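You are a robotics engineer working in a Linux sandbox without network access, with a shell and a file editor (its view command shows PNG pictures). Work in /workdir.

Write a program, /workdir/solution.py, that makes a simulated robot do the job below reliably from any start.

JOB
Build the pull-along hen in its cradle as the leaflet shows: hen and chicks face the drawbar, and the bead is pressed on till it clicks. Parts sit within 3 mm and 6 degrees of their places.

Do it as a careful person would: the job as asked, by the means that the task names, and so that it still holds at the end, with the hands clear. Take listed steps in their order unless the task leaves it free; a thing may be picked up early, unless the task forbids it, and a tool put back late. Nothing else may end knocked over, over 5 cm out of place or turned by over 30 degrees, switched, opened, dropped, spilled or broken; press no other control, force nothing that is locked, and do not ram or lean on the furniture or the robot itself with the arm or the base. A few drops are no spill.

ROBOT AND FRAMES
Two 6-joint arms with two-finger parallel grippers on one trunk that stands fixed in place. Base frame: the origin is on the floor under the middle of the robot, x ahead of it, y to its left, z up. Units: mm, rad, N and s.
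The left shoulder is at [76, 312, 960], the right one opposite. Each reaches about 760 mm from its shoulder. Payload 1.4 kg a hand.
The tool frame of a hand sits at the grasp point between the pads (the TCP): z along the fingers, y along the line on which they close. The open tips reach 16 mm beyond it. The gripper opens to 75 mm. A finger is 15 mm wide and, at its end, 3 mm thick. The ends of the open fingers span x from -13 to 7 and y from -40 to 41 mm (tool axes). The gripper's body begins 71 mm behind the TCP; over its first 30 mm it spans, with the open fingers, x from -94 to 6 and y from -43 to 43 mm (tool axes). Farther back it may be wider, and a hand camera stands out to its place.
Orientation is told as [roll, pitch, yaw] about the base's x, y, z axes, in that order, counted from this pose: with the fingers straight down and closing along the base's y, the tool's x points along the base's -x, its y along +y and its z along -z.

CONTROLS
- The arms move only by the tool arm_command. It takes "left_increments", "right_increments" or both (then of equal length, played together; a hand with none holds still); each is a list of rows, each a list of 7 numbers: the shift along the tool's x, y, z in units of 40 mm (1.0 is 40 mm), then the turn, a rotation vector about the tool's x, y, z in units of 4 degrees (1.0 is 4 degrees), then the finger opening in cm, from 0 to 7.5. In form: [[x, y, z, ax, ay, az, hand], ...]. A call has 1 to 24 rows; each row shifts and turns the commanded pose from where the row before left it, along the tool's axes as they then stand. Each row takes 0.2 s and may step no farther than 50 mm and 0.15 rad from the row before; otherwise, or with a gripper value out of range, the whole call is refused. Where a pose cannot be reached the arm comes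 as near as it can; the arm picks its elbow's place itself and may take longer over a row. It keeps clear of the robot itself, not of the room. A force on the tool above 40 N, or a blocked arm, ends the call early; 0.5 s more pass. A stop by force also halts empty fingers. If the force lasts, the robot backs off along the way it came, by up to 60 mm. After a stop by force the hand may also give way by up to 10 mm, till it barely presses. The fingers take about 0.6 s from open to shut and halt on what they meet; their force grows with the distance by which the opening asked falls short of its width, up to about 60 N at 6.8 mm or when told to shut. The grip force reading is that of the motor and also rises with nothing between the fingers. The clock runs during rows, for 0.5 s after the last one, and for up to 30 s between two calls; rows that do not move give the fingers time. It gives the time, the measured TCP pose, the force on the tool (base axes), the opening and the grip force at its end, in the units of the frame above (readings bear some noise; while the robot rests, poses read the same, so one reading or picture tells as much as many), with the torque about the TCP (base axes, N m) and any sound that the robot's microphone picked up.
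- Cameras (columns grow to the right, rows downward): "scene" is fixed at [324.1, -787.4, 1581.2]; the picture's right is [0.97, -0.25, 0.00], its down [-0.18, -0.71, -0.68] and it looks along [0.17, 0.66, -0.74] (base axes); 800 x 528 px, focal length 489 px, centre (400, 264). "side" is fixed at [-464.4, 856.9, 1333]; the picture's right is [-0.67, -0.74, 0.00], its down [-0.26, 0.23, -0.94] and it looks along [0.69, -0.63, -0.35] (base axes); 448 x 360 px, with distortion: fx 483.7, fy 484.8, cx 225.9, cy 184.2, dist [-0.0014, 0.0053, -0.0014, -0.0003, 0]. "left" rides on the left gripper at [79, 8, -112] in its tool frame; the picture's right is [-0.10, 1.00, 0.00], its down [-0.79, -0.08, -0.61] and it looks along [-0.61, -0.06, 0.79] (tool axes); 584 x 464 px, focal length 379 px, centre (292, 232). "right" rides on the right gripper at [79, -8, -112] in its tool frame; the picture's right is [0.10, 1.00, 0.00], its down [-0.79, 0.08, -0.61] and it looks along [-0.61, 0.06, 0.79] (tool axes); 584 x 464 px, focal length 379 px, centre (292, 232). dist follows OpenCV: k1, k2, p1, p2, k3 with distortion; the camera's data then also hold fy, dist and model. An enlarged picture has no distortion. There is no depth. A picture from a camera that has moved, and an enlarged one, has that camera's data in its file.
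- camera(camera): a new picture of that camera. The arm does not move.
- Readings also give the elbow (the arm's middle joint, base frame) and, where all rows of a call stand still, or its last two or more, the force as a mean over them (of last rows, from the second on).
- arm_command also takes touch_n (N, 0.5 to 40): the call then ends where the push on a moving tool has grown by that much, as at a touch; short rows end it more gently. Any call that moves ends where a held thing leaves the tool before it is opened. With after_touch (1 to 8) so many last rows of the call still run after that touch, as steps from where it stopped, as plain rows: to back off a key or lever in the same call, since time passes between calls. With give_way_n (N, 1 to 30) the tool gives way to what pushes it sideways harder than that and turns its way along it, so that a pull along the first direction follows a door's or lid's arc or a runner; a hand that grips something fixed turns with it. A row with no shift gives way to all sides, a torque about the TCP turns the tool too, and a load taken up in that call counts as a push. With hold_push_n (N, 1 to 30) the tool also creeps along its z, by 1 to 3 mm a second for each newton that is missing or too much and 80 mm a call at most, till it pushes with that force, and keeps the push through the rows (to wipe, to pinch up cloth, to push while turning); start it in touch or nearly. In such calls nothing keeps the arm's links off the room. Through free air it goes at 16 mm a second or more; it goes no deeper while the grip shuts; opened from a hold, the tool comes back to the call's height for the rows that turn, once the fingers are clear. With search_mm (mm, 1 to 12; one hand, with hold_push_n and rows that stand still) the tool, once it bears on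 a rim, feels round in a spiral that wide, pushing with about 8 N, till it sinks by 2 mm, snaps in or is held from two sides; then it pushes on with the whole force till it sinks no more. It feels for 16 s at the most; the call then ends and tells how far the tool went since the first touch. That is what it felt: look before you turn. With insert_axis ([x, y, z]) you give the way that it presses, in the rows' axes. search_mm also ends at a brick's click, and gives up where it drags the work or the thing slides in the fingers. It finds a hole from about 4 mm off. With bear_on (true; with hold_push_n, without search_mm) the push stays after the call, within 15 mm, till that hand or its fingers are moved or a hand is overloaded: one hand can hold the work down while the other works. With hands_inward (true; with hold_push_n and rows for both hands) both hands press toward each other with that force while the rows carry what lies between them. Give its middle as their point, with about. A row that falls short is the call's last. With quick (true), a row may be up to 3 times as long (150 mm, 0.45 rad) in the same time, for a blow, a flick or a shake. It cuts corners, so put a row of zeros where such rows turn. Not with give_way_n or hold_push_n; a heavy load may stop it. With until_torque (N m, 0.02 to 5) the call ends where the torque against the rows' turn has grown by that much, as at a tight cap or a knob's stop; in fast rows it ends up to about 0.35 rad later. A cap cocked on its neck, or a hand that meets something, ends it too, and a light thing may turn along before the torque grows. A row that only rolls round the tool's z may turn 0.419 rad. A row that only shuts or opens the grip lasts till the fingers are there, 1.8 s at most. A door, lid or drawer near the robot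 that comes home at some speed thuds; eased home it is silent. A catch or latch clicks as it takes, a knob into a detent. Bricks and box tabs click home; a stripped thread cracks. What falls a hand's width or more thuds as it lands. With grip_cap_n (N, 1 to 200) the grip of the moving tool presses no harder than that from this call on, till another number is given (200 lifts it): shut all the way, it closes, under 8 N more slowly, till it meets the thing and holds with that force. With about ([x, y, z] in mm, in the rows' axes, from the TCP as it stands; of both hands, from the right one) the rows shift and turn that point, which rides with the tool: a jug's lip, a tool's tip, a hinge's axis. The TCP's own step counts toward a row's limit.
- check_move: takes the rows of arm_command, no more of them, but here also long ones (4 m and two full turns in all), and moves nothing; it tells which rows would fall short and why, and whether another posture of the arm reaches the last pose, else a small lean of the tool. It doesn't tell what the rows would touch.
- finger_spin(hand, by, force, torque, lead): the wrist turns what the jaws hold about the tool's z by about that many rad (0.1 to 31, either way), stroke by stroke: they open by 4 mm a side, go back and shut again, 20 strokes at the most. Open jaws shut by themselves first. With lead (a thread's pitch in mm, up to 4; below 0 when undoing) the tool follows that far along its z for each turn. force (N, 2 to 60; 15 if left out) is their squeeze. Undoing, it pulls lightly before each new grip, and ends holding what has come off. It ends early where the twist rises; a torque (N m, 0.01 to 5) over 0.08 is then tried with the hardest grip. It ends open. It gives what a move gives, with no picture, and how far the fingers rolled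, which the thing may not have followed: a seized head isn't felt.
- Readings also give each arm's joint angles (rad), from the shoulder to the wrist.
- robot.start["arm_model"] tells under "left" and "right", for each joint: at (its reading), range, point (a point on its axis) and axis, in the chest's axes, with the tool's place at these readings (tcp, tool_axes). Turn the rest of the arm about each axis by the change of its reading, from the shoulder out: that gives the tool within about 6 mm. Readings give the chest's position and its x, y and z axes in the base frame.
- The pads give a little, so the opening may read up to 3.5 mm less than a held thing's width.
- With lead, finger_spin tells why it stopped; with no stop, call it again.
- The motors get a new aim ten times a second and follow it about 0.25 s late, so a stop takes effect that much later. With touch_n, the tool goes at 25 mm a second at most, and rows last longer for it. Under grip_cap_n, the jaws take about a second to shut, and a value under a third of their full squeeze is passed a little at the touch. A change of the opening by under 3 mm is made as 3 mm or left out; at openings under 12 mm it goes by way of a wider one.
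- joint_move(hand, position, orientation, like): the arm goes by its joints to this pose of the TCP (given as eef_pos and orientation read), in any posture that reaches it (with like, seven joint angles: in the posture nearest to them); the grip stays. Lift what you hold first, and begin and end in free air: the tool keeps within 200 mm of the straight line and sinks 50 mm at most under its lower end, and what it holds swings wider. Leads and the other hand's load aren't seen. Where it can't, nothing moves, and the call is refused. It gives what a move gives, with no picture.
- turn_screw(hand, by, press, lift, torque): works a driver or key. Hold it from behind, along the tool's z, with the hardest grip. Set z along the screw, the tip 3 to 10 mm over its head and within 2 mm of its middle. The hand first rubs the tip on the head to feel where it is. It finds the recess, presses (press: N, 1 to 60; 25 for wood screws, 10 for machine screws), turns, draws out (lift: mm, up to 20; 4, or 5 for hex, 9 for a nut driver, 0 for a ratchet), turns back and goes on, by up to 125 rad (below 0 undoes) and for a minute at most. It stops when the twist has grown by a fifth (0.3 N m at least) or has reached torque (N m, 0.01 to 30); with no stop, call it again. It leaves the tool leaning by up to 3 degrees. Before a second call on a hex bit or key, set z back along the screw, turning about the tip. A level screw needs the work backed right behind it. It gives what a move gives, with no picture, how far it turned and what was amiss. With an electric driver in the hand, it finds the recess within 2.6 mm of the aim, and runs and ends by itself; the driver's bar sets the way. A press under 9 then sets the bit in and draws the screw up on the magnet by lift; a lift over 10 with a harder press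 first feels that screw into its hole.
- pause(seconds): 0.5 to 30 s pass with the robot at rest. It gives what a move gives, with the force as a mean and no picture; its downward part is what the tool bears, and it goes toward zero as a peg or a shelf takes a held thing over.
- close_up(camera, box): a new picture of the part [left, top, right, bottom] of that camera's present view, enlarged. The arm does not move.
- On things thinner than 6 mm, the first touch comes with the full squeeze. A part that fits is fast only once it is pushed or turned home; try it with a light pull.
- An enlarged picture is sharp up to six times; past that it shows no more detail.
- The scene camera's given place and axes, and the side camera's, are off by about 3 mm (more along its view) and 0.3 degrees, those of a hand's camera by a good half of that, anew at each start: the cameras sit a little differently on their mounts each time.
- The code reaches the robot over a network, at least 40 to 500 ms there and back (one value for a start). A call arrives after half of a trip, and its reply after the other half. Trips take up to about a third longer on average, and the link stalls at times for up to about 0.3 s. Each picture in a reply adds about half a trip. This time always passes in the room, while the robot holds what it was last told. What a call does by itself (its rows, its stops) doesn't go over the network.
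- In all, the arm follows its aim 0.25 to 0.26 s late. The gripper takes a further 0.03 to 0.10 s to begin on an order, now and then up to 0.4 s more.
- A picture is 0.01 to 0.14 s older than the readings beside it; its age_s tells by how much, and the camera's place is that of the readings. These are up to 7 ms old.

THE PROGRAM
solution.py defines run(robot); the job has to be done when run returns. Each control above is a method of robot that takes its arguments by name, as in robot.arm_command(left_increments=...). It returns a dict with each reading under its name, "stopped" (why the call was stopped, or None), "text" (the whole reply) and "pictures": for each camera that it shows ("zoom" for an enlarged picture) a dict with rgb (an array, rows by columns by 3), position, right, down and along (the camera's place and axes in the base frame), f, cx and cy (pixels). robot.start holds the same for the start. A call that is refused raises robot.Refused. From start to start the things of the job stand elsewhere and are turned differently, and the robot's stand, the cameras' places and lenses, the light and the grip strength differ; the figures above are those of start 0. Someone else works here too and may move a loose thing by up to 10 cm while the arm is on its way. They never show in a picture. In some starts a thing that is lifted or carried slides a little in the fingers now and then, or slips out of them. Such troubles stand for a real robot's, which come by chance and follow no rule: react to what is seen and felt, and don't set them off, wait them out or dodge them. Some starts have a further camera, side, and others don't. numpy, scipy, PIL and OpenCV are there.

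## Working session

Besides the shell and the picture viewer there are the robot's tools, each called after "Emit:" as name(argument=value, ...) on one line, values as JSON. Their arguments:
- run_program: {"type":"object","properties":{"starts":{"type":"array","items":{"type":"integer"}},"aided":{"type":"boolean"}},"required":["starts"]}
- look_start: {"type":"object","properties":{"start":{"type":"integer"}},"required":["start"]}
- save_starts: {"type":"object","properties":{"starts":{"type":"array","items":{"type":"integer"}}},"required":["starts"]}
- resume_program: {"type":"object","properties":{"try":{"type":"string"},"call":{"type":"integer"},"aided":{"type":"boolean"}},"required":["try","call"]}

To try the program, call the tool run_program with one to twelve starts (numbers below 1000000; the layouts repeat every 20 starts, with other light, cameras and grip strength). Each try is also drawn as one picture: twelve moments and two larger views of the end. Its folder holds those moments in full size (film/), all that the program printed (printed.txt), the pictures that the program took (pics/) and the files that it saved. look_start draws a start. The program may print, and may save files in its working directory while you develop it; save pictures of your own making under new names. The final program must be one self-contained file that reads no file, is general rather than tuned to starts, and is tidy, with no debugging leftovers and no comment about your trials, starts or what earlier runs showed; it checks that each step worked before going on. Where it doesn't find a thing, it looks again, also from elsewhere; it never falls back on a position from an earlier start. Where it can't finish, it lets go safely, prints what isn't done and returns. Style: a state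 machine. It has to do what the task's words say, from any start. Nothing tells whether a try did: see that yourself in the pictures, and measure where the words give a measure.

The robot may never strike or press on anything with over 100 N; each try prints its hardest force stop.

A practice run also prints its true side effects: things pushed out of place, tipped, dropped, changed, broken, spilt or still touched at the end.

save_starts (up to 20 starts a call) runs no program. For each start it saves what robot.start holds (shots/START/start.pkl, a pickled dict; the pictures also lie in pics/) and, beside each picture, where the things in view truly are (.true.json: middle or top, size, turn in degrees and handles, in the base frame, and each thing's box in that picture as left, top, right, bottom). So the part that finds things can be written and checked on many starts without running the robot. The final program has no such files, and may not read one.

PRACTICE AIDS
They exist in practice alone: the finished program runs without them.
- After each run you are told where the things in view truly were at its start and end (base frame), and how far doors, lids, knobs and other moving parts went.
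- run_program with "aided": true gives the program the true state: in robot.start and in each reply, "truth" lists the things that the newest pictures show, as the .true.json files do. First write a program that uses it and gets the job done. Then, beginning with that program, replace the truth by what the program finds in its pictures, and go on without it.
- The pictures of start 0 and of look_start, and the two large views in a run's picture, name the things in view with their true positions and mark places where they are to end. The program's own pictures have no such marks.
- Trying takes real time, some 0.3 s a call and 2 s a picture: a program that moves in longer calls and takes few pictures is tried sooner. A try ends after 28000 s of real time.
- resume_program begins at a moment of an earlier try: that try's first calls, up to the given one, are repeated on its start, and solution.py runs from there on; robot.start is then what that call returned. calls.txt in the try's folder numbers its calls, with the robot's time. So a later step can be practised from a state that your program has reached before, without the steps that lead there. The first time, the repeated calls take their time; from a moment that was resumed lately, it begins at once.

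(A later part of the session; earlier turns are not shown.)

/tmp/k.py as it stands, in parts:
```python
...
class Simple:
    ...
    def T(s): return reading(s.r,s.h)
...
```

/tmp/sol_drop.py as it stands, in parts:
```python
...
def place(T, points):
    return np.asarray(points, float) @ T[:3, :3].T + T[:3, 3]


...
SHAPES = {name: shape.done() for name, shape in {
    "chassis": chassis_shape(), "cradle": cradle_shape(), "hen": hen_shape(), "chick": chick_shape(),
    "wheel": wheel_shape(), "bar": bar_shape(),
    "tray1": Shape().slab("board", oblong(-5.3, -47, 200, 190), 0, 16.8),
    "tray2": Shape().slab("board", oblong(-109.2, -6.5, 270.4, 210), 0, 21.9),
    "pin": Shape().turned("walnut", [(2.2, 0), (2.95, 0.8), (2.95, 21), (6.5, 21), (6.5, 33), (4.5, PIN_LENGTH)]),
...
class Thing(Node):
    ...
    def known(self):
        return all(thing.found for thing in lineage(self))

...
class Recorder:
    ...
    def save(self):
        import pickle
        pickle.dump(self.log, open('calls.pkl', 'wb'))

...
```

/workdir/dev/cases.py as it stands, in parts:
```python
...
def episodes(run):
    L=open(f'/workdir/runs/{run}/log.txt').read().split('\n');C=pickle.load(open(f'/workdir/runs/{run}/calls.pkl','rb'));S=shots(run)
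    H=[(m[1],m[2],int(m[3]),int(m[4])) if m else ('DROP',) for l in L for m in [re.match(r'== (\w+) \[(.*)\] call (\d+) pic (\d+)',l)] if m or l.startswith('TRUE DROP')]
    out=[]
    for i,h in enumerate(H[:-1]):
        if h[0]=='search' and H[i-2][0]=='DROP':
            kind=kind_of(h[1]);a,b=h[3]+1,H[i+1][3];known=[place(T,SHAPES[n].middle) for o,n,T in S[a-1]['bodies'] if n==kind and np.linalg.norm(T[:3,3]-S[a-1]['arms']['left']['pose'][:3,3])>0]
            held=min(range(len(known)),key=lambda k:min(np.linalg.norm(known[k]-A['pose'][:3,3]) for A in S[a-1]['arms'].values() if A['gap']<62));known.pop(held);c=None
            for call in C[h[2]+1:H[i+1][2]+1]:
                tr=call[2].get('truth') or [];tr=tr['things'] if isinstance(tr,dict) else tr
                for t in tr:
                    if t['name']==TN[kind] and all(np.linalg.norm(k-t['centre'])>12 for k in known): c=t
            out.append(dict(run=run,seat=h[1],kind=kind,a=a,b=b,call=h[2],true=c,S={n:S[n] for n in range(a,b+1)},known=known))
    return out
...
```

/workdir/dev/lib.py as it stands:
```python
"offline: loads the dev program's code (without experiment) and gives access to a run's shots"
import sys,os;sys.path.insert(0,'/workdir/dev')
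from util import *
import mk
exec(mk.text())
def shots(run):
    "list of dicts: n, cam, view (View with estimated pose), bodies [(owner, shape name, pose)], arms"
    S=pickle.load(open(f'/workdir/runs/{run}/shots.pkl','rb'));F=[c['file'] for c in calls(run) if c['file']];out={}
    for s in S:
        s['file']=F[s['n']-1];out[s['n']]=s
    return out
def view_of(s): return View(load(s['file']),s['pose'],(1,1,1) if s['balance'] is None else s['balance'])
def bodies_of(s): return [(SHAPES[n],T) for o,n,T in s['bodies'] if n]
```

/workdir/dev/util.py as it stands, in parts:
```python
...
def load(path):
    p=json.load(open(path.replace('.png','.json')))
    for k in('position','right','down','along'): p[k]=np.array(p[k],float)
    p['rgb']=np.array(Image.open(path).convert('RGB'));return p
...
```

```bash
cd /workdir && cat src/c_shape.py src/d_parts.py; sed -n 1,105p src/a_math.py | grep -A1 '^def ' | grep -v '^--'
```

```text
# ---------------------------------------------------------------- shapes

PAINTS = {
    "green": (84, 120, 60), "red": (150, 38, 28), "walnut": (74, 44, 32),
    "beech": (172, 122, 74), "birch": (160, 132, 88), "board": (150, 112, 64),
    "teal": (32, 94, 73), "orange": (172, 78, 22), "blue": (42, 58, 116),
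    "yellow": (170, 138, 24), "bead": (52, 88, 118), "cradle": (140, 92, 54),
    "dark": (36, 34, 34),
}
PAINT_NAMES = list(PAINTS)


def inset(outline, by):
    """An outline with every side moved to its left."""
    along = unit(np.roll(outline, -1, 0) - outline)
    left = np.c_[-along[:, 1], along[:, 0]]
    before = np.roll(left, 1, 0)
    return outline + by * (left + before) / np.maximum(1 + (left * before).sum(1), 0.4)[:, None]


def wound(outline, sense):
    p = np.asarray(outline, float)
    area = np.sum(p[:, 0] * np.roll(p[:, 1], -1) - p[:, 1] * np.roll(p[:, 0], -1))
    return p if area * sense > 0 else p[::-1]


def oblong(x, y, width, length):
    return np.array([(-1, -1), (1, -1), (1, 1), (-1, 1)]) * [width / 2, length / 2] + [x, y]


def circle(x, y, radius, count=20):
    a = np.arange(count) * 2 * np.pi / count
    return np.c_[x + radius * np.cos(a), y + radius * np.sin(a)]


def thinned(points, cell):
    return points[np.unique(np.round(points / cell), axis=0, return_index=True)[1]]


GRAIN = 2.0
UPRIGHT = frame(R=np.column_stack([Y, Z, X]))


class Shape:
    """Painted faces of a thing, in its own frame. Plain faces only hide things."""

    def __init__(self):
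        self.points, self.loops, self.paints, self.plain = [], [], [], []

    def _ring(self, outline, height, at):
        first = len(self.points)
        self.points.extend(place(at, np.c_[outline, np.full(len(outline), height)]))
        return np.arange(first, len(self.points))

    def _face(self, loops, paint, plain):
        self.loops.append(loops)
        self.paints.append(PAINT_NAMES.index(paint))
        self.plain.append(plain)

    def _walls(self, rings, paint, plain):
        paints = [paint] * len(rings) if isinstance(paint, str) else paint
        for a, b, colour in zip(rings, rings[1:], paints):
            for i in range(len(a)):
                self._face([np.array([a[i - 1], a[i], b[i], b[i - 1]])], colour, plain)

    def slab(self, paint, outline, low, high, bevel=0.0, holes=(), at=np.eye(4), plain=False):
        """An outline drawn out along z; holes are (outline, chamfer) pairs."""
        ends = []
        for edge, cut in [(wound(outline, 1), bevel)] + [(wound(h, -1), c) for h, c in holes]:
            levels = [(edge, low), (edge, high)]
            if cut:
                small = inset(edge, cut)
                levels = [(small, low), (edge, low + cut), (edge, high - cut), (small, high)]
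            rings = [self._ring(o, z, at) for o, z in levels]
            self._walls(rings, paint, plain)
            ends.append((rings[0][::-1], rings[-1]))
        for loops in zip(*ends):
            self._face(list(loops), paint, plain)
        return self

    def loft(self, paint, sections, at=np.eye(4), plain=False, tube=False):
        """Outlines at rising heights, joined; a tube's last one joins its first."""
        rings = [self._ring(o, z, at) for o, z in sections]
        self._walls(rings + rings[:1] if tube else rings, paint, plain)
        if not tube:
            ends = (paint, paint) if isinstance(paint, str) else (paint[0], paint[-1])
            self._face([rings[0][::-1]], ends[0], plain)
            self._face([rings[-1]], ends[1], plain)
        return self

    def turned(self, paint, profile, count=20, **how):
        return self.loft(paint, [(circle(0, 0, r, count), z) for r, z in profile], **how)

    def done(self):
        self.points = np.array(self.points)
        self.paints, self.plain = np.array(self.paints), np.array(self.plain)
        rims = [self.points[loops[0]] for loops in self.loops]
        self.anchors = np.array([p.mean(0) for p in rims])
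        self.normals = unit([np.cross(p - c, np.roll(p, -1, 0) - c).sum(0) + 1e-12
                             for p, c in zip(rims, self.anchors)])
        owner = {(a, b): face for face, loops in enumerate(self.loops)
                 for loop in loops for a, b in zip(loop, np.roll(loop, -1))}
        edges = np.array([(a, b, face, owner[b, a]) for (a, b), face in owner.items() if a < b])
        self.edges, self.edge_faces = edges[:, :2], edges[:, 2:]
        self.sharp = (self.normals[edges[:, 2]] * self.normals[edges[:, 3]]).sum(1) < 0.85
        self.middle = (self.points.min(0) + self.points.max(0)) / 2
        self.radius = np.linalg.norm(self.points - self.middle, axis=1).max()
        return self

    @cached_property
    def specks(self):
        """Points all over the faces, about GRAIN apart, and the number of each one's face."""
        found = []
        for loops, anchor, normal in zip(self.loops, self.anchors, self.normals):
            side = self.points[loops[0][1]] - self.points[loops[0][0]]
            face = frame(anchor, tool_axes(normal, side))
            flat = [place(inv(face), self.points[loop])[:, :2] / GRAIN for loop in loops]
            low = flat[0].min(0)
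            mask = np.zeros(np.ceil(flat[0].max(0) - low).astype(int)[::-1] * 4 + 1, np.uint8)
            cv2.fillPoly(mask, [np.round((p - low) * 4).astype(np.int32) for p in flat], 1)
            v, u = np.nonzero(mask[2::4, 2::4])
            found.append(place(face, np.c_[u + 0.5 + low[0], v + 0.5 + low[1], 0 * u] * GRAIN))
        return np.concatenate(found), np.repeat(np.arange(len(found)), [len(points) for points in found])

    @cached_property
    def cloud(self):
        """The same, with points along the edges."""
        along = [np.linspace(a, b, int(np.linalg.norm(b - a) / GRAIN * 1.3) + 2) for a, b in self.points[self.edges]]
        return thinned(np.concatenate(along + [self.specks[0]]), 0.6 * GRAIN)

    @cached_property
    def sparse(self):
        return thinned(self.cloud, 3 * GRAIN)


# ---------------------------------------------------------------- the things and the robot, as shapes
# Upright parts are outlined in their y (front) and z (up), and drawn out along x.

AXLES, AXLE_HEIGHT, PIN_HOLE = (107.9, -107.9), -10.8, 61.9
POST, HEN_SLOT, CHICK_SLOTS = 154.9, 65.9, (-50.0, -99.0, -148.0)
PEGS, PEG_HEIGHT, HEN_FLANK = (17.8, -8.2), 46.2, 10.4
COMB_SOCKET, FEATHER_SOCKETS = (39.9, 122.0), {"teal": (-9.1, 78.1), "orange": (-27.1, 78.1), "blue": (-45.1, 78.1)}
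BAR_THICKNESS, PIN_LENGTH = 9.9, 35.0

HEN_BREAST = [(27.3, 0), (26.2, 10.3), (40.1, 18.5), (51.9, 33.4), (57.8, 52.5), (57.8, 71.7), (55.8, 88.5),
              (59.8, 98.9), (58.9, 113.3), (52.9, 122)]
HEN_NECK = [(26.8, 122), (21.9, 110.2), (18.8, 95.2), (11.8, 83.2), (1.7, 78.1)]
HEN_RUMP = [(-59.1, 78.1), (-58.3, 52.8), (-52.3, 33.3), (-40.3, 18.1), (-26.3, 10.3), (-28.2, 0)]
WING = [(25.9, -9.1), (27, 4.6), (20.5, 15.5), (6.5, 18.9), (-12.7, 13.3), (-30.4, 13.2), (-21.9, -8.9),
        (-9.9, -17.9), (15.9, -18)]
CHICK = [(9.7, 0), (17.2, 6.2), (18.5, 16.3), (15.7, 24.2), (18, 33.8), (18.6, 37.7), (14.4, 44.4), (6.7, 46.5),
         (-0.3, 43), (-3.3, 35.6), (-2.3, 26.7), (-11.3, 23.8), (-21.3, 27), (-19.2, 16.5), (-17.5, 8.5), (-12.2, 0)]
COMB = [(13.6, 0), (19.2, 9.5), (17.3, 15.4), (12.3, 16.4), (7.2, 12.5), (5.3, 20.4), (0.3, 23.4), (-4.6, 20.4),
        (-6.7, 12.6), (-11.6, 16.5), (-16.6, 15.4), (-18.6, 9.4), (-13.4, 0)]
FEATHERS = {
    "teal": [(7.5, 0), (6.7, 15.2), (8.3, 31.3), (8.1, 41.5), (4.2, 51.6), (-2.9, 60.5), (-6.7, 60), (-11.2, 49.6),
             (-12.7, 39.4), (-10.7, 28.1), (-8, 17.1), (-7.3, 9.1), (-8, 0)],
    "orange": [(7.8, 0), (5.2, 16.8), (3.4, 32), (-0.6, 43), (-8.3, 51.5), (-19.4, 56.7), (-22.6, 54.4),
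               (-22.2, 44.3), (-19.7, 34.3), (-13.8, 23.7), (-9.9, 16.1), (-8, 9.5), (-7.8, 0)],
    "blue": [(7.3, 0), (3.7, 12.6), (-0.2, 23.4), (-3.9, 30.6), (-10.8, 38.1), (-21.1, 41.5), (-32.3, 39.5),
             (-33.7, 36), (-29.5, 28.7), (-24.4, 22.5), (-13.8, 14.6), (-9.5, 8.1), (-8.6, 0)],
}
# From the fingertip back: z, the span along x, and the inner and the outer face.
FINGER = np.array([
    (16, -3.9, 6.7, 0, 2.8), (11, -8.6, 6.7, 0, 3.6), (6, -13.1, 6.7, 0, 4.6), (-5, -23.2, 6.7, 0.5, 6.3),
    (-15, -32.1, 6.7, 1.1, 9.1), (-25, -41, 6.7, 1.8, 13.5), (-35, -51.6, 6.7, 2.4, 17.6),
    (-45, -68, 6.7, 2.9, 21.8), (-50, -86.7, 6.7, 3.3, 23.8), (-58, -94, 6.7, 3.7, 27)])
# Each limb's radius and length.
LIMBS = {"upper arm": (46, 264), "elbow": (46, 60), "forearm": (40, 245), "wrist": (44, 74), "wrist motor": (36, 48)}


def tenon(width, depth):
    half = width / 2
    return [(-half, 0), (-half, 1.8 - depth), (1.5 - half, -depth), (half - 1.5, -depth), (half, 1.8 - depth), (half, 0)]


def socket(y, z, width):
    half = width / 2
    return [(y + half + 1, z), (y + half, z - 1), (y + half, z - 15), (y - half, z - 15), (y - half, z - 1),
            (y - half - 1, z)]


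def add_studs(shape, y, z, radius, root, tip, chamfer, count):
    """A round stud on either side of a shape."""
    profile = [(radius, root), (radius, tip - chamfer), (radius - chamfer, tip)]
    for side in (profile, [(r, -x) for r, x in profile[::-1]]):
        shape.turned("beech", side, count, at=frame([0, y, z]) @ UPRIGHT)


def upright(paint, outline, half, bevel=0.0, shape=None, **how):
    return (shape or Shape()).slab(paint, outline, -half, half, bevel, at=UPRIGHT, **how)


def chassis_shape():
    slots = [oblong(0, HEN_SLOT, 13.3, 42.6)] + [oblong(0, y, 14.6, 18.5) for y in CHICK_SLOTS]
    shape = Shape().slab("green", oblong(0, 0, 58, 349.8), -21.9, 0, 1, [(slot, 0.9) for slot in slots])
    for y in AXLES:
        add_studs(shape, y, AXLE_HEIGHT, 8.1, 29, 73.1, 1.8, 20)
    shape.slab("beech", oblong(0, POST, 10.1, 10.1), 0, 9.7)
    return shape.turned("beech", [(4, 9.7), (4, 19), (3, 20)], 16, at=frame([0, POST, 0]))


def cradle_shape():
    shape = Shape().slab("cradle", oblong(0, 0, 62.6, 389), -57.2, -48.4)
    for y in (174.3, -174.3):
        shape.slab("cradle", oblong(0, y, 38.6, 25.1), -48.4, -14.4)
    for y in (24, -62):
        shape.slab("cradle", oblong(0, y, 76, 16), -48.4, -10, plain=True)
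    return shape


def hen_shape():
    shape, outline = Shape(), HEN_BREAST + HEN_NECK + HEN_RUMP
    for low, high in ((5.3, HEN_FLANK), (-HEN_FLANK, -5.3)):
        shape.slab("birch", outline, low, high, 0.8, at=UPRIGHT)
    sockets = [point for at in FEATHER_SOCKETS.values() for point in socket(*at, 10.7)]
    upright("beech", HEN_BREAST + socket(*COMB_SOCKET, 12.7) + HEN_NECK + sockets + HEN_RUMP, 5.3, shape=shape)
    upright("beech", tenon(41.5, 16), 6.2, shape=shape, plain=True)
    for y in PEGS:
        add_studs(shape, y, PEG_HEIGHT, 3.5, HEN_FLANK, 25, 1.2, 16)
    upright("dark", circle(45.2, 104.9, 2.9, 12), HEN_FLANK + 0.1, shape=shape)
    upright("yellow", [(59, 112.5), (72.7, 105.3), (59.8, 99.7)], 4, shape=shape)
    return upright("red", [(59.6, 98.7), (63.3, 97.5), (66.5, 89.6), (61.9, 84.4), (56.2, 88.1)], 3, shape=shape)


def chick_shape():
    shape = upright("yellow", CHICK + tenon(18, 15.4), 7, 1)
    upright("dark", circle(10.6, 37.2, 1.6, 10), 7.1, shape=shape)
    return upright("orange", [(18.1, 38.2), (24.9, 34.9), (18, 32.4)], 3, shape=shape)


def wheel_shape():
    half = [(8.6, 10.8), (9.8, 12), (14, 12), (14, 7), (25.9, 7), (27.9, 5)]
    paints = ["beech"] * 3 + ["red"] * 5 + ["beech"] * 4
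    return Shape().turned(paints, [(r, -x) for r, x in half] + half[::-1], 32, at=UPRIGHT, tube=True)


def bar_shape():
    half = [(13.9, -15.6), (12, 41.9), (10.3, 48.1), (5.9, 52.5)]
    return Shape().slab("walnut", half + [(0, 54.1)] + [(-x, y) for x, y in half[::-1]], 0, BAR_THICKNESS, 0.6,
                        [(oblong(0, 0, 11, 11), 0.2), (circle(0, 42.2, 4.1, 16), 0.6)])


def finger_shape(side):
    sections = [(wound([(back, side * inner), (front, side * inner), (front, side * outer), (back, side * outer)], 1), z)
                for z, back, front, inner, outer in FINGER[::-1]]
    return Shape().loft("dark", sections[:5], plain=True).loft("dark", sections[4:])


def limb_shape(radius, length):
    profile = [(0.6 * radius, -radius), (radius, -0.4 * radius), (radius, length + 0.4 * radius),
               (0.6 * radius, length + radius)]
    return Shape().turned("dark", profile, 8, plain=True)


SHAPES = {name: shape.done() for name, shape in {
    "chassis": chassis_shape(), "cradle": cradle_shape(), "hen": hen_shape(), "chick": chick_shape(),
    "wheel": wheel_shape(), "bar": bar_shape(),
    "tray1": Shape().slab("board", oblong(-5.3, -47, 200, 190), 0, 16.8),
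    "tray2": Shape().slab("board", oblong(-109.2, -6.5, 270.4, 210), 0, 21.9),
    "pin": Shape().turned("walnut", [(2.2, 0), (2.95, 0.8), (2.95, 21), (6.5, 21), (6.5, 33), (4.5, PIN_LENGTH)]),
    "bead": Shape().turned(["dark"] + ["bead"] * 6, [(4, 10), (4, 0), (8, 0), (10.2, 4), (11.2, 9.6), (10.7, 15.7),
                                                     (7, 20.9)], 24),
    "wing": upright("walnut", WING, 4.9, 1, holes=[(circle(y, 0, 4.2, 16), 1) for y in (12.9, -12.9)]),
    "comb": upright("red", COMB + tenon(11.9, 11.1), 4.9, 0.6),
    **{name: upright(name, outline + tenon(9.8, 14.3), 4.9, 0.6) for name, outline in FEATHERS.items()},
    "one finger": finger_shape(1), "other finger": finger_shape(-1),
    "palm": Shape().slab("dark", oblong(-44, 0, 100, 100), -101, -59, plain=True),
    "motor": Shape().turned("dark", [(38, -205), (38, -100)], 8, at=frame([-44, 0, 0]), plain=True),
    "lens": Shape().slab("dark", oblong(81, 0, 22, 40), -124, -100, plain=True)
                   .slab("dark", oblong(30, 0, 80, 26), -124, -104, plain=True),
    **{name: limb_shape(*size) for name, size in LIMBS.items()},
}.items()}


def hand_bodies(T, gap):
    """The shapes of a hand, each with its pose."""
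    return [(SHAPES["one finger"], T @ frame(gap / 2 * Y)), (SHAPES["other finger"], T @ frame(-gap / 2 * Y)),
            *((SHAPES[name], T) for name in ("palm", "motor", "lens"))]


def arm_bodies(arm):
    return hand_bodies(arm.pose, arm.gap) + [(SHAPES[name], frame(start, tool_axes(end - start, X + 2 * Y + 3 * Z)))
                                             for name, (start, end) in zip(LIMBS, arm.chain.limbs(arm.q))]
def unit(v):
    v = np.asarray(v, float)
def rot(vec):
    return cv2.Rodrigues(np.asarray(vec, float))[0]
def rotvec(R):
    return Rotation.from_matrix(R).as_rotvec()
def turn(axis, degrees):
    return rot(unit(axis) * degrees * DEGREE)
def frame(p=(0, 0, 0), R=None):
    T = np.eye(4)
def frames(points, axes):
    stack = np.tile(np.eye(4), (len(points), 1, 1))
def inv(T):
    return frame(-T[:3, :3].T @ T[:3, 3], T[:3, :3].T)
def place(T, points):
    return np.asarray(points, float) @ T[:3, :3].T + T[:3, 3]
def shifted(T, by):
    """T after a shift along the axes in which it is given."""
def nudged(T, step):
    """T after a shift and a turn, both along its own axes."""
def offset(A, B):
    """The step that takes A to B, along A's axes."""
def apart(A, B):
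    """Distance (mm) and angle (degrees) between two frames."""
def strides(tools, others):
    """Roughly how far a hand goes between tool poses."""
def between(A, B, share):
    return nudged(A, offset(A, B) * share)
def yaw_of(T):
    return np.arctan2(-T[0, 1], T[1, 1]) / DEGREE
def spread(mm, degrees):
    """Standard deviations of a frame's shift and turn."""
def twists(T):
    """Turns a small step along T's own axes into a twist about the origin."""
```

```bash
cd /workdir/dev && python3 - <<'E'
import re
s=open('cases.py').read()
s=s.replace("""            held=min(range(len(known)),key=lambda k:min(np.linalg.norm(known[k]-A['pose'][:3,3]) for A in S[a-1]['arms'].values() if A['gap']<62));known.pop(held);c=None""",
"""            c=None""")
s=s.replace("known=[place(T,SHAPES[n].middle) for o,n,T in S[a-1]['bodies'] if n==kind and np.linalg.norm(T[:3,3]-S[a-1]['arms']['left']['pose'][:3,3])>0]","known=[place(T,SHAPES[n].middle) for o,n,T in S[a-1]['bodies'] if n==kind and min(np.linalg.norm(place(T,SHAPES[n].middle)-A['pose'][:3,3])+1000*(A['gap']>62) for A in S[a-1]['arms'].values())>SHAPES[n].radius+12]")
open('cases.py','w').write(s)
E
python3 cases.py
```

```text
49 None
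```

View /tmp/a.png

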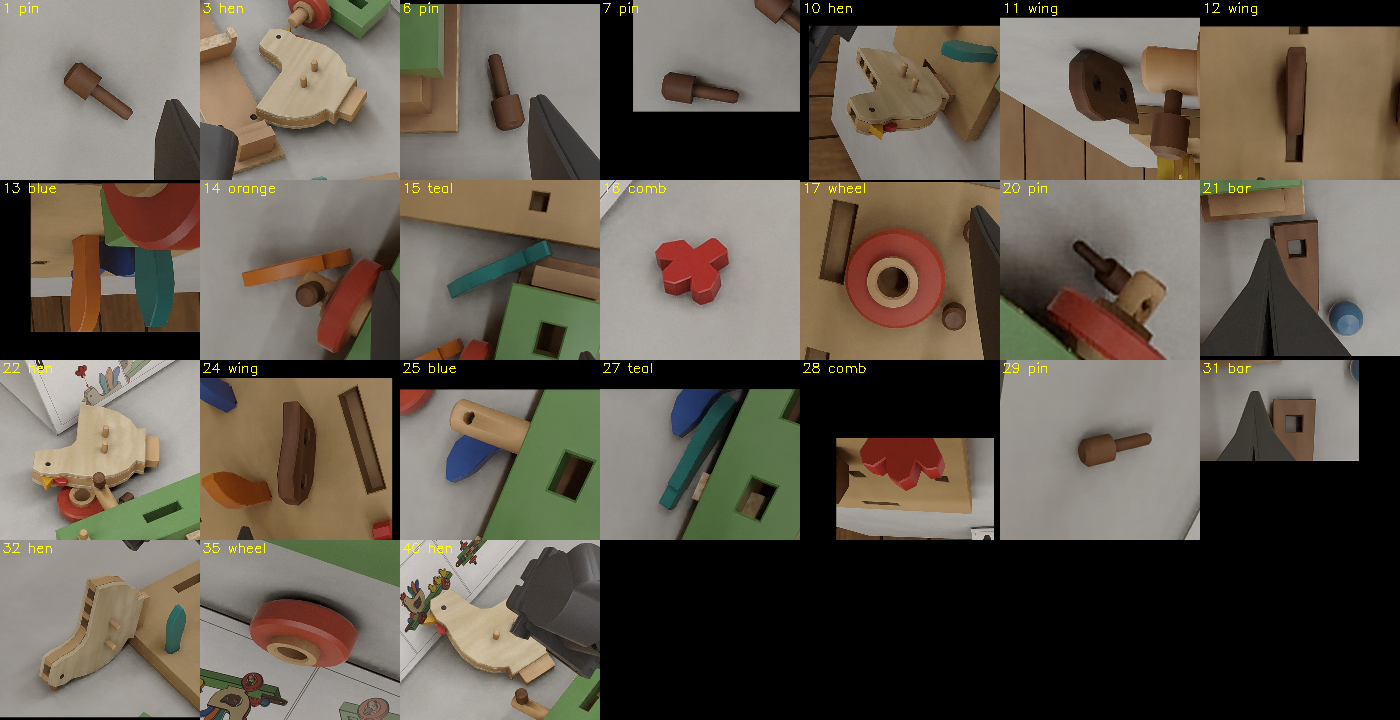

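```bash
cd /workdir/dev && python3 - <<'E'
import pickle,numpy as np
E=pickle.load(open('ep058.pkl','rb'))
for i,e in enumerate(E):
    t=e['true'];print(i,e['run'][-2:],e['seat'],e['b']-e['a']+1,t and (np.round(t['centre']).astype(int).tolist()))
print(E[1]['true'])
E
```

```text
0 40 front left wheel 2 None
1 40 front right linchpin 23 [398, -89, 747]
2 40 drawbar 2 None
3 40 hen 174 [639, -224, 764]
4 40 first chick 3 None
5 40 second chick 16 None
6 41 rear left linchpin 26 [498, 77, 747]
7 41 front left linchpin 28 [448, 67, 746]
8 41 drawbar 2 None
9 41 bead 3 None
10 41 hen 40 [652, -361, 832]
11 41 right wing 6 [422, -176, 758]
12 41 left wing 85 [507, -415, 772]
13 41 blue feather 67 [601, -404, 779]
14 41 orange feather 18 [640, -202, 752]
15 41 teal feather 16 [597, -279, 755]
16 41 comb 2 [746, -155, 745]
17 42 rear left wheel 4 [597, 241, 770]
18 42 rear right linchpin 3 [619, 6, 747]
19 42 rear left linchpin 8 [619, 6, 747]
20 42 front right linchpin 24 [619, 6, 747]
21 42 drawbar 4 [524, 135, 745]
22 42 hen 43 [676, -16, 768]
23 42 right wing 2 [410, -108, 757]
24 42 left wing 9 [515, -468, 781]
25 42 blue feather 13 [609, -196, 745]
26 42 orange feather 3 None
27 42 teal feather 3 [606, -162, 748]
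28 42 comb 32 [496, -389, 780]
29 43 rear right linchpin 41 [708, -77, 747]
30 43 front right linchpin 10 None
31 43 drawbar 5 [516, 154, 755]
32 43 hen 155 [696, -342, 792]
33 43 second chick 70 None
34 43 third chick 2 None
35 44 rear right wheel 2 [734, -30, 752]
36 44 front right wheel 5 None
37 44 front left linchpin 6 None
38 44 drawbar 3 None
39 44 bead 3 None
40 44 hen 7 [700, -71, 767]
41 45 rear right wheel 14 [317, -178, 12]
42 45 front right wheel 8 [317, -178, 12]
43 45 front right linchpin 11 None
44 45 drawbar 2 None
45 45 bead 3 None
46 45 hen 100 [405, 177, 24]
47 45 first chick 47 None
48 45 third chick 98 None
{'name': 'walnut linchpin', 'centre': [398.0, -89.0, 747.0], 'size': [13.0, 13.0, 35.0], 'yaw': 68.0, 'tilt': 90, 'foot_top_z': [738.0, 755.0]}
```

```bash
cd /workdir; cat dev/exp_dark.py; python3 - <<'E'
import pickle,numpy as np
for s in range(80):
    d=pickle.load(open(f'/workdir/shots/{s}/start.pkl','rb'))
    m={k:(round(float(v['rgb'].mean()),1),int(np.percentile(v['rgb'],99))) for k,v in d['pictures'].items()}
    if m['scene'][0]<70 or s<2: print(s,m)
E
```

```text
def body(robot):
    P={}
    for name in robot.start['pictures']: P['start_'+name]=robot.start['pictures'][name]['rgb']
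    for k in range(4):
        t=robot.camera(camera='scene');P[f'scene{k}']=t['pictures']['scene']['rgb'];print(t.get('t'),t['text'][:300])
    for k in range(3):
        t=robot.close_up(camera='scene',box=[350,150,550,282]);P[f'zoom{k}']=t['pictures']['zoom']['rgb'];print(t.get('t'))
    cell=Cell(robot);unpack(cell)
    for k,shot in enumerate(overviews(cell)):
        for j in range(3): P[f'over{k}_{j}']=robot.camera(camera=shot[0].name)['pictures'][shot[0].name]['rgb']
        if k==3:
            for j in range(2): P[f'overz{k}_{j}']=robot.close_up(camera=shot[0].name,box=[200,150,395,305])['pictures']['zoom']['rgb']
            break
    robot.pause(seconds=20)
    P['late']=robot.camera(camera='scene')['pictures']['scene']['rgb']
    np.savez_compressed('dark.npz',**P)
run=devrun(body)
0 {'scene': (105.7, 240), 'right': (107.3, 208), 'left': (96.8, 209), 'side': (92.9, 225)}
1 {'scene': (113.0, 255), 'right': (100.0, 204), 'left': (102.6, 213), 'side': (79.0, 195)}
21 {'scene': (6.3, 84), 'right': (3.9, 20), 'left': (3.5, 14), 'side': (6.6, 65)}
25 {'scene': (5.6, 68), 'right': (2.9, 15), 'left': (1.4, 6), 'side': (3.7, 22)}
33 {'scene': (4.3, 52), 'right': (3.7, 23), 'left': (2.3, 10), 'side': (5.2, 55)}
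66 {'scene': (8.4, 85), 'right': (4.8, 25), 'left': (2.6, 12), 'side': (7.1, 76)}
```

```bash
cd /workdir && ls runs/*/dark.npz; python3 - <<'E'
import pickle,numpy as np,cv2,glob
from PIL import Image
rows=[]
for s in (21,66):
    d=pickle.load(open(f'/workdir/shots/{s}/start.pkl','rb'))
    a=d['pictures']['scene']['rgb'].astype(np.float32);a=cv2.GaussianBlur(a,(0,0),1.0)
    rows.append((255*np.clip(a/np.percentile(a,99.5),0,1)**.5).astype(np.uint8))
top=np.hstack(rows)
Z=np.load(glob.glob('runs/*/dark.npz')[0]);t=[]
for k in (0,2,3):
    a=np.mean([Z[f'over{k}_{j}'] for j in range(3)],0).astype(np.float32);a=cv2.GaussianBlur(a,(0,0),1.5)
    print(k,np.percentile(a,[5,50,99]))
    t.append(cv2.resize((255*np.clip(a/np.percentile(a,99.5),0,1)).astype(np.uint8),(533,423)))
b=np.hstack(t);b=np.pad(b,((0,0),(0,1),(0,0)))
Image.fromarray(np.vstack([top,b])).save('/tmp/a.png')
E
```

```text
runs/041_start25/dark.npz
runs/041_start33/dark.npz
0 [ 0.28723272  2.02893233 10.95545918]
2 [0.2702686  1.80490285 9.83549013]
3 [ 0.55531187  1.6942808  69.30694153]
```

View /tmp/a.png

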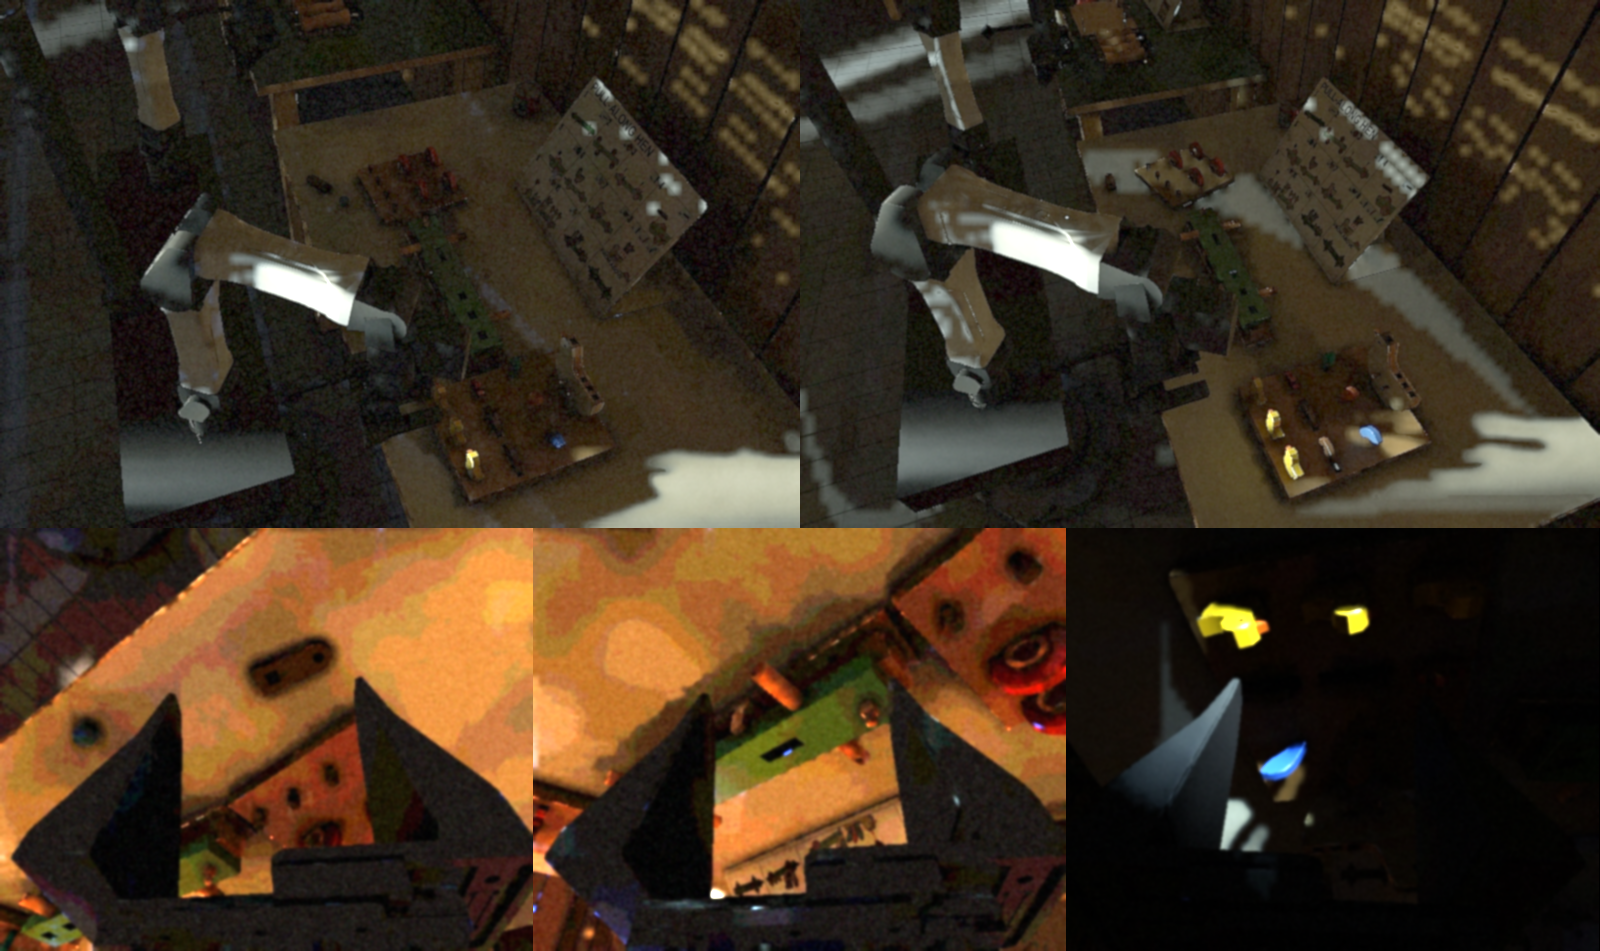

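```bash
cd /workdir && for d in runs/03[0-9]* runs/04* runs/05[0-6]*; do [ -f $d/log.txt ] && awk -v d=$d '/^==/{s=$0} /SAID.*(left the|leaves|no longer|thud|slid|slip)/{print d, s, substr($0,1,120)}' $d/log.txt | head -3; done | cut -c1-220 | head -30; grep -h "^[A-Z_]*: " runs/04*/log.txt runs/05[0-6]*/log.txt | sort | uniq -c | sort -rn | head -40
```

```text
      8 REACH: the teal is not where it was
      6 GRASP: the teal is not where it was
      6 ENTER: the wheel does not go in
      4 CHECK: the rear left wheel does not sit well
      3 CHOOSE: there is no way to bring the hen
      2 REACH: the orange is not where it was
      2 CHECK: the right wing does not sit well
      2 CHECK: the rear right linchpin does not sit well
      2 CHECK: the front right wheel does not sit well
      2 APPROACH: the right arm was stopped: stopped in row 5 (right hand): the held thing left the tool; the commanded pose is now the measured one
      1 TAMP: the left arm was stopped: stopped in row 5 (right hand): the force on the tool passed its limit at 40 N (the readings are from after the stop); the commanded pose is now the measured one
      1 TAMP: the left arm was stopped: stopped in row 4 (right hand): the force on the tool passed its limit at 40 N (the readings are from after the stop); the commanded pose is now the measured one
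      1 TAMP: the left arm was stopped: stopped in row 3 (right hand): the force on the tool passed its limit at 40 N (the readings are from after the stop); the commanded pose is now the measured one
      1 TAMP: the left arm was stopped: stopped in row 1 (right hand): the force on the tool passed its limit at 40 N (the readings are from after the stop); the commanded pose is now the measured one
      1 SEARCH: the hen is nowhere to be seen
      1 SEARCH: the blue is nowhere to be seen
      1 RELEASE: the left arm was stopped: stopped in row 2 (right hand): the force on the tool passed its limit at 40 N (the readings are from after the stop); the commanded pose is now the measured one
      1 REACH: the right arm was stopped: stopped in row 14 (right hand): the held thing left the tool; the commanded pose is now the measured one
      1 REACH: the blue is not where it was
      1 REACH: the bead is not where it was
      1 LINE_UP: the right arm was stopped: stopped in row 2 (left hand): the force on the tool passed its limit at 40 N (the readings are from after the stop); the commanded pose is now the measured one
      1 GRASP: the right hand has met something
      1 GRASP: the right hand does not get to its place
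      1 GRASP: the pin is not where it was
      1 GRASP: the hen is not where it was
      1 GRASP: the blue is not where it was
      1 CHOOSE: there is no way to bring the right wing
      1 CHECK: the wing is not where it was
      1 CHECK: the rear left linchpin does not sit well
      1 CHECK: the front left wheel does not sit well
      1 APPROACH: the right arm was stopped: stopped in row 9 (right hand): the held thing left the tool; the commanded pose is now the measured one
      1 APPROACH: the right arm was stopped: stopped in row 7 (right hand): the held thing left the tool; the commanded pose is now the measured one
      1 APPROACH: the left arm was stopped: stopped in row 8 (left hand): the held thing left the tool; the commanded pose is now the measured one
```

```bash
cd /workdir && cat src/k_travel.py
```

```text
# ---------------------------------------------------------------- travelling

TRAVEL_ROOM, AMPLE_ROOM, ELBOW_ROOM = 14.0, 30.0, 45.0
JOINT_LEVERS = np.array([480.0, 480.0, 350.0, 230.0, 180.0, 100.0])


class Space:
    """The room that an arm, with its load, has among the things and beside the other arm."""

    def __init__(self, cell, arm):
        self.arm, other = arm, arm.other
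        load = cell.riding_on(arm)[1:]
        self.load = np.concatenate([place(t.local, t.shape.sparse) for t in load] + [np.zeros((0, 3))])
        self.obstacles = cell.obstacles(load, hand_bodies(other.pose, other.gap))
        self.other_hand, self.other_limbs = hand_balls(other.pose, other.gap), limb_balls(other, other.q)

    def room(self, postures):
        """The tool's pose and the least clearance in each posture. The arms' bulky parts need more."""
        tools = np.array([self.arm.pose_at(q) for q in postures])
        hand, limbs = hand_balls(tools, np.full(len(tools), self.arm.gap)), np.array([limb_balls(self.arm, q) for q in postures])
        laden = np.concatenate([hand, [np.c_[place(T, self.load), np.ones(len(self.load))] for T in tools]], 1)
        balls = np.concatenate([laden, limbs], 1)
        bulky = np.min([between_balls(balls, self.other_limbs), between_balls(limbs, self.other_hand),
                        between_balls(hand[:, PALM], self.other_hand[PALM])], 0)
        return tools, np.min([self.obstacles.clearance(balls, AMPLE_ROOM), between_balls(laden, self.other_hand[PALM]),
                              bulky - BULK_ROOM + TRAVEL_ROOM, room_at_trunk(laden)], 0)


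def detours(arm, q):
    """Postures that lead away from things."""
    tool = arm.pose_at(q)
    inward = unit((arm.chain.foot - tool[:3, 3]) * [1, 1, 0])
    poses = [shifted(tool @ frame(-back * Z), up * Z + near * inward)
             for back, up, near in ((0, 40, 0), (0, 80, 0), (0, 140, 0), (45, 0, 0), (90, 0, 0), (40, 50, 0),
                                    (50, 110, 0), (0, 50, 40), (0, 100, 80), (0, 15, 70), (0, 25, 10), (20, 0, 20))]
    postures, room = arm.reach(np.array(poses))
    return [*postures[room > 2], *(q - [0, lift, 0, 0, 0, 0] for lift in (0.15, 0.35))]


def find_way(space, start, goal, thrift=1.0):
    """Postures that lead from one to the other with room to spare, and the room at each."""
    ends, end_room = space.room([start, goal])

    def spare(postures):
        tools, room = space.room(postures)
        near_ends = end_room + 0.12 / thrift * strides(tools[:, None], ends) - 0.6 * thrift
        return room, room >= np.minimum(TRAVEL_ROOM / thrift, near_ends.min(1))

    random = np.random.default_rng(int(thrift))
    scattered = (start + (goal - start) * random.random((40, 1)) + random.normal(0, 0.25, (40, 6))
                 - [0, 0.3, 0, 0, 0, 0]).clip(JOINT_RANGE[:, 0] + 0.1, JOINT_RANGE[:, 1] - 0.1)
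    vias = np.array([*detours(space.arm, start), *detours(space.arm, goal), *scattered])
    nodes = np.vstack([start, goal, vias[spare(vias)[1] & (vias[:, 2] > ELBOW_ZERO + 2 * LEAST_BEND)]])
    cost, legs = cdist(nodes * JOINT_LEVERS, nodes * JOINT_LEVERS) + 30, {}
    while True:
        total, before = dijkstra(cost, indices=0, return_predecessors=True)
        if np.isinf(total[1]):
            return find_way(space, start, goal, thrift + 1) if thrift < 3 else None
        route = [1]
        while route[0]:
            route.insert(0, before[route[0]])
        steps = list(zip(route, route[1:]))
        for a, b in (step for step in steps if step not in legs):
            postures = np.linspace(nodes[a], nodes[b], int(cost[a, b] / 16) + 2)[1:]
            room, enough = spare(postures)
            if not enough.all():
                cost[a, b] = cost[b, a] = np.inf
                break
            legs[a, b] = postures, room
        else:
            return [np.concatenate(part) for part in zip(*(legs[step] for step in steps))]


def follow(arm, postures, room, short):
    """Drives along a way, the slower the less room there is, and stops short of its end."""
    tools = np.array([arm.read] + [arm.chain.tool(q) for q in postures])
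    rows = np.cumsum(strides(tools[1:], tools[:-1]) / np.clip(1.5 * room, 10, 45)).astype(int)
    far = np.nonzero(strides(tools[1:], tools[-1]) >= short)[0]
    if len(far):
        kept = np.append(np.nonzero(np.diff(rows[:far[-1] + 1]))[0], far[-1])
        arm.drive(tools[kept + 1], pace=48)
        arm.idle_force = max(arm.idle_force, arm.force)


def park(cell, arm):
    way = find_way(Space(cell, arm), arm.q, PARKED)
    if way is None:
        raise Setback(f"the {arm.side} arm has no way back")
    follow(arm, *way, 0)


def travel(cell, arm, goal, short=0.0):
    """Takes an arm to a tool pose. An idle arm that is in the way is parked first."""
    posture, room = arm.solve(goal)
    if room < -1:
        raise Setback(f"the {arm.side} arm cannot reach")
    other = arm.other
    idle = len(cell.riding_on(other)) == 1 and other.escape is None and np.abs(other.q - PARKED).max() > 0.1
    crowded = idle and between_balls(arm_balls(arm, goal, arm.gap), arm_balls(other, other.pose, other.gap)) < ELBOW_ROOM
    way = None if crowded else find_way(Space(cell, arm), arm.q, posture)
    if way is None and idle:
        park(cell, other)
        way = find_way(Space(cell, arm), arm.q, posture)
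    if way is None:
        raise Impasse(f"the {arm.side} arm has no clear way")
    follow(arm, *way, short)


def set_opening(cell, arm, opening):
    """Opens or shuts an empty hand, after drawing it back from whatever the fingers would meet."""
    if abs(arm.opening - opening) < 1:
        return
    other = arm.other
    obstacles, gaps = cell.obstacles(extra=hand_bodies(other.pose, other.gap)), np.linspace(arm.gap, opening, 12)
    for q in (arm.q, *detours(arm, arm.q)):
        if obstacles.clearance(hand_balls(np.array([arm.pose_at(q)] * len(gaps)), gaps)).min() > 4:
            if q is not arm.q:
                travel(cell, arm, arm.pose_at(q))
            break
    arm.spread_to(opening)


# ---------------------------------------------------------------- choosing viewpoints

def looking(eye, target):
    return frame(eye, tool_axes(target - eye, -Z + 1e-3 * X))


def in_sight(cell, eye, target, things, unseen):
    """How well some things near a point show from an eye, 0 to 1."""
    lens = dict(rgb=np.zeros((64, 64, 3)), f=32 * np.linalg.norm(target - eye) / (0.7 * WINDOW), cx=32, cy=32)
    view = View(lens, looking(eye, target))
    owners, bodies = cell.bodies()
    everything = Drawing(view, bodies, [i for i, owner in enumerate(owners) if owner is not unseen])
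    merit = 1.0
    for thing in things:
        group = [owners.index(t) for t in cell.riding_on(thing)]
        shown = np.isin(everything.owners[everything.face], group).sum()
        merit *= shown / max(np.count_nonzero(Drawing(view, bodies, group).face), 1)
    return merit


def onlookers(cell, target, things):
    """The fixed cameras that have a fair view of some things near a point."""
    return [name for name, camera in cell.cameras.items() if camera.parent is None and camera.covers(target)
            and in_sight(cell, camera.pose[:3, 3], target, things, None) > 0.35]


def crossing(rays, across):
    """How far rays are from running along any of some directions, 0 to 1."""
    return np.prod([np.linalg.norm(np.cross(rays, unit(a)), axis=-1) for a in across], 0) * np.ones(len(rays))


def viewpoint(cell, arm, target, things, across, distances, work):
    """A tool pose, clear of the other tool's poses, from which things near a point show well; and how well."""
    random, count = np.random.default_rng(0), 6000
    mount = cell.cameras[arm.side].local
    aside = np.c_[random.uniform(-20, -8, count), random.uniform(-10, 10, count), np.zeros(count)] * DEGREE
    turns = Rotation.random(count, random_state=0)
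    eyes = frames(target - turns.apply(Z) * random.uniform(*distances, (count, 1)),
                  (turns * Rotation.from_rotvec(aside)).as_matrix())
    tools = eyes @ inv(mount)
    effort = strain(arm, tools) + np.linalg.norm((arm.reach(tools)[0] - arm.q) * JOINT_LEVERS, axis=1) / 900
    far = np.linalg.norm(eyes[:, :3, 3] - target, axis=1)
    rays = unit(eyes[:, :3, 3] - target)
    hoped = crossing(rays, across) * np.exp(-effort / 12) * (distances[0] / far) ** 0.4 * (rays[:, 2] > 0.12)
    other = np.vstack([arm_balls(arm.other, T, arm.other.gap) for T in (arm.other.pose, *work)])
    space, best = Space(cell, arm), (None, 0.0)
    for _ in range(90):
        k = hoped.argmax()
        if hoped[k] <= best[1]:
            break
        if (between_balls(arm_balls(arm, tools[k], WIDE_OPEN), other) > ELBOW_ROOM + 5
                and space.room([arm.reach(tools[k])[0]])[1][0] > 25):
            merit = hoped[k] * in_sight(cell, eyes[k, :3, 3], target, things, arm)
            best = max(best, (tools[k], merit), key=lambda pair: pair[1])
            hoped[rays @ rays[k] > np.cos(12 * DEGREE)] = 0
        hoped[k] = 0
    return best


def post_observer(cell, arm, target, things, across=(), distances=(200, 400), work=()):
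    """Takes an idle arm to where its camera sees things well, and tells whether there is such a place."""
    goal, merit = viewpoint(cell, arm, target, things, across, distances, work)
    if merit > 0.05:
        set_opening(cell, arm, WIDE_OPEN)
        travel(cell, arm, goal)
    return merit > 0.05


# ---------------------------------------------------------------- pressing with the fingertips

HOLD_OFFSET, HOLD_FORCE = 18.0, 26.0
FIRM, HARDEST = 20.0, 32.0


def fingertip(axes):
    """The point of shut fingers that meets a level face first."""
    return [1.4, 0, TIP + 0.8] - np.multiply.outer(np.clip(30 * axes[..., 2, 0], -5, 5), X)


def bearing_pose(cell, arm, spots, others):
    """Where shut fingertips can bear down on one of some spots, clear of the other tool's poses; and the cost."""
    random, count = np.random.default_rng(0), 5000
    angles = random.uniform(-1, 1, (count, 3)) * [180, 60, 10 if len(spots) == 1 else 30]
    axes = Rotation.from_euler("ZYX", angles, degrees=True).as_matrix() @ HAND_DOWN
    tools = frames(random.choice(spots, count) - np.einsum("nij,nj->ni", axes, fingertip(axes)), axes)
    cost = strain(arm, tools, 20 * Z) + 12 * (1 + tools[:, 2, 2])
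    other = np.vstack([arm_balls(arm.other, T, arm.other.gap + LEAVING_PLAY) for T in others])
    order = np.argsort(cost)[:min(300, np.isfinite(cost).sum())]
    if len(order):
        order = order[cell.obstacles().clearance(hand_balls(shifted(tools[order], 7 * Z), 0 * order)) > 4.5]
    room = np.array([between_balls(bulk_balls(arm, T), other) for T in tools[order]])
    if not np.any(room > BULK_ROOM):
        return None, np.inf
    cost = np.where(room > BULK_ROOM, cost[order] + 100 / np.clip(room, 1, 120), np.inf)
    return tools[order[cost.argmin()]], cost.min()


def come_to_bear(cell, arm, pose):
    """Brings shut fingertips to just above a pose."""
    set_opening(cell, arm, 0)
    travel(cell, arm, shifted(pose, 28 * Z))
    arm.escape = 30 * Z
    arm.settle(shifted(pose, 8 * Z), (1.5, 1.5, 3), fingertip(pose), np.eye(3))


def bear_down(arm, pose, depth):
    """Presses ever harder with the fingertips until they have sunk by some depth, and tells how far they sank."""
    tip, force, sunk = fingertip(pose), 8.0, 0.0
    for _ in range(15):
        arm.press(shifted(pose, -(sunk + 1) * Z), -force * Z, tip)
        miss = arm.miss(pose, tip)
        if np.linalg.norm(miss[:2]) > 7:
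            break
        moving, sunk = -miss[2] > sunk + 1.2, max(sunk, -miss[2])
        if sunk > depth + 1 or not moving and force >= (FIRM if sunk > depth - 2.5 else HARDEST):
            break
        force += 3 * (not moving)
    return sunk


def holding_pose(cell, arm, side, work):
    """Where an arm can press on one side of the chassis while the other works; None if nowhere."""
    spots = place(cell.chassis.pose, [(side * HOLD_OFFSET, y, 0) for y in range(-165, 135, 3)])
    return bearing_pose(cell, arm, spots, work)[0]


def hold_down(cell, arm, side, work):
    """Presses on one side of the chassis until the arm is told to get clear; tells whether there is room to."""
    pose = holding_pose(cell, arm, side, work)
    if pose is not None:
        come_to_bear(cell, arm, pose)
        arm.go(pose, pace=3, pressing=True)
        arm.press(pose, -HOLD_FORCE * Z, fingertip(pose))
        cell.chassis.jostle()
    return pose is not None


def top_spots(part):
    """Points on the upper faces of a part, away from their edges."""
    specks, faces = part.shape.specks
    spots = place(part.pose, specks[part.shape.normals[faces] @ part.pose[2, :3] > 0.8])
    around = cKDTree(spots).query_ball_point(spots, 6.5, return_length=True)
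    return spots[around >= 0.9 * np.percentile(around, 90)]


def slides(cell, arm, part, obstacles):
    """Poses in which an arm's fingertips can bear on a lying part, each with a clear way to slide it."""
    random, count = np.random.default_rng(0), 40000
    spots, axes = random.choice(top_spots(part), count), Rotation.random(count, random_state=0).as_matrix()
    tools = frames(spots - np.einsum("nij,nj->ni", axes, fingertip(axes)), axes)
    tools = tools[np.isfinite(strain(arm, tools, 28 * Z)) & (tools[:, 2, 2] < -0.4)][:2500]
    hands = hand_balls(tools, np.zeros(len(tools)))
    if len(tools):
        tools = tools[(cell.obstacles().clearance(hands + [0, 0, 7, 0]) > 4.5) & (obstacles.clearance(hands) > 2.5)]
    if not len(tools):
        return
    tools, shifts = random.choice(tools, 3000), random.normal(0, 75, (3000, 3)) * [1, 1, 0]
    cost = strain(arm, tools) + strain(arm, shifted(tools, shifts), 28 * Z) + 6 * (1 + tools[:, 2, 2])
    ends, margin = tools[:, :2, 3] + shifts[:, :2], part.shape.radius
    sane = np.all((ends > WHOLE_TABLE[0] + margin) & (ends < WHOLE_TABLE[1] - [0, margin]), 1)
    points = place(part.pose, part.shape.sparse)
    body = points[points[:, 2] > points[:, 2].min() + 5]
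    least = min(obstacles.fine.query(body)[0].min() - 0.5, 3)
    for k in np.nonzero(sane & np.isfinite(cost) & (np.linalg.norm(shifts, axis=1) > 20))[0]:
        hands = hand_balls(shifted(tools[[k] * 5], np.outer(np.linspace(0.2, 1, 5), shifts[k])), np.zeros(5))
        if obstacles.clearance(hands).min() > 2.5:
            motions = towed(part, place(tools[k], fingertip(tools[k])), shifts[k])
            swept = np.concatenate([place(T, body) for T in motions])
            if obstacles.clearance(np.c_[swept, np.ones(len(swept))]) > least - 1:
                yield cost[k], tools[k], shifts[k], motions[-1] @ part.pose


def best_slide(cell, part):
    """The arm, its pose and the shift that bring a fallen part to where it offers the most grips, or else far."""
    obstacles, grips, plans = cell.obstacles([part]), grips_for(part.kind, True), []
    some = Grips(grips.frames[::5], grips.widths[::5], grips.costs[::5])
    for arm in cell.arms.values():
        for cost, tool, shift, pose in itertools.islice(slides(cell, arm, part, obstacles), 150):
            poses = pose @ likenesses(part.kind)[::3]
            offered = Stop(arm, some, poses, 0, 20 * Z, TAKING_PLAY, obstacles, 0.4).workable(2)
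            length = np.linalg.norm(shift)
            merit = np.log(np.exp(-offered.costs / 4).sum()) - length / 150 if len(offered.costs) else length / 50 - 20
            plans.append((merit - cost / 10 - shift[0] / 50, arm, tool, shift))
    if not plans:
        raise Setback(f"the {part.kind} lies out of reach")
    return max(plans, key=lambda plan: plan[0])[1:]
```

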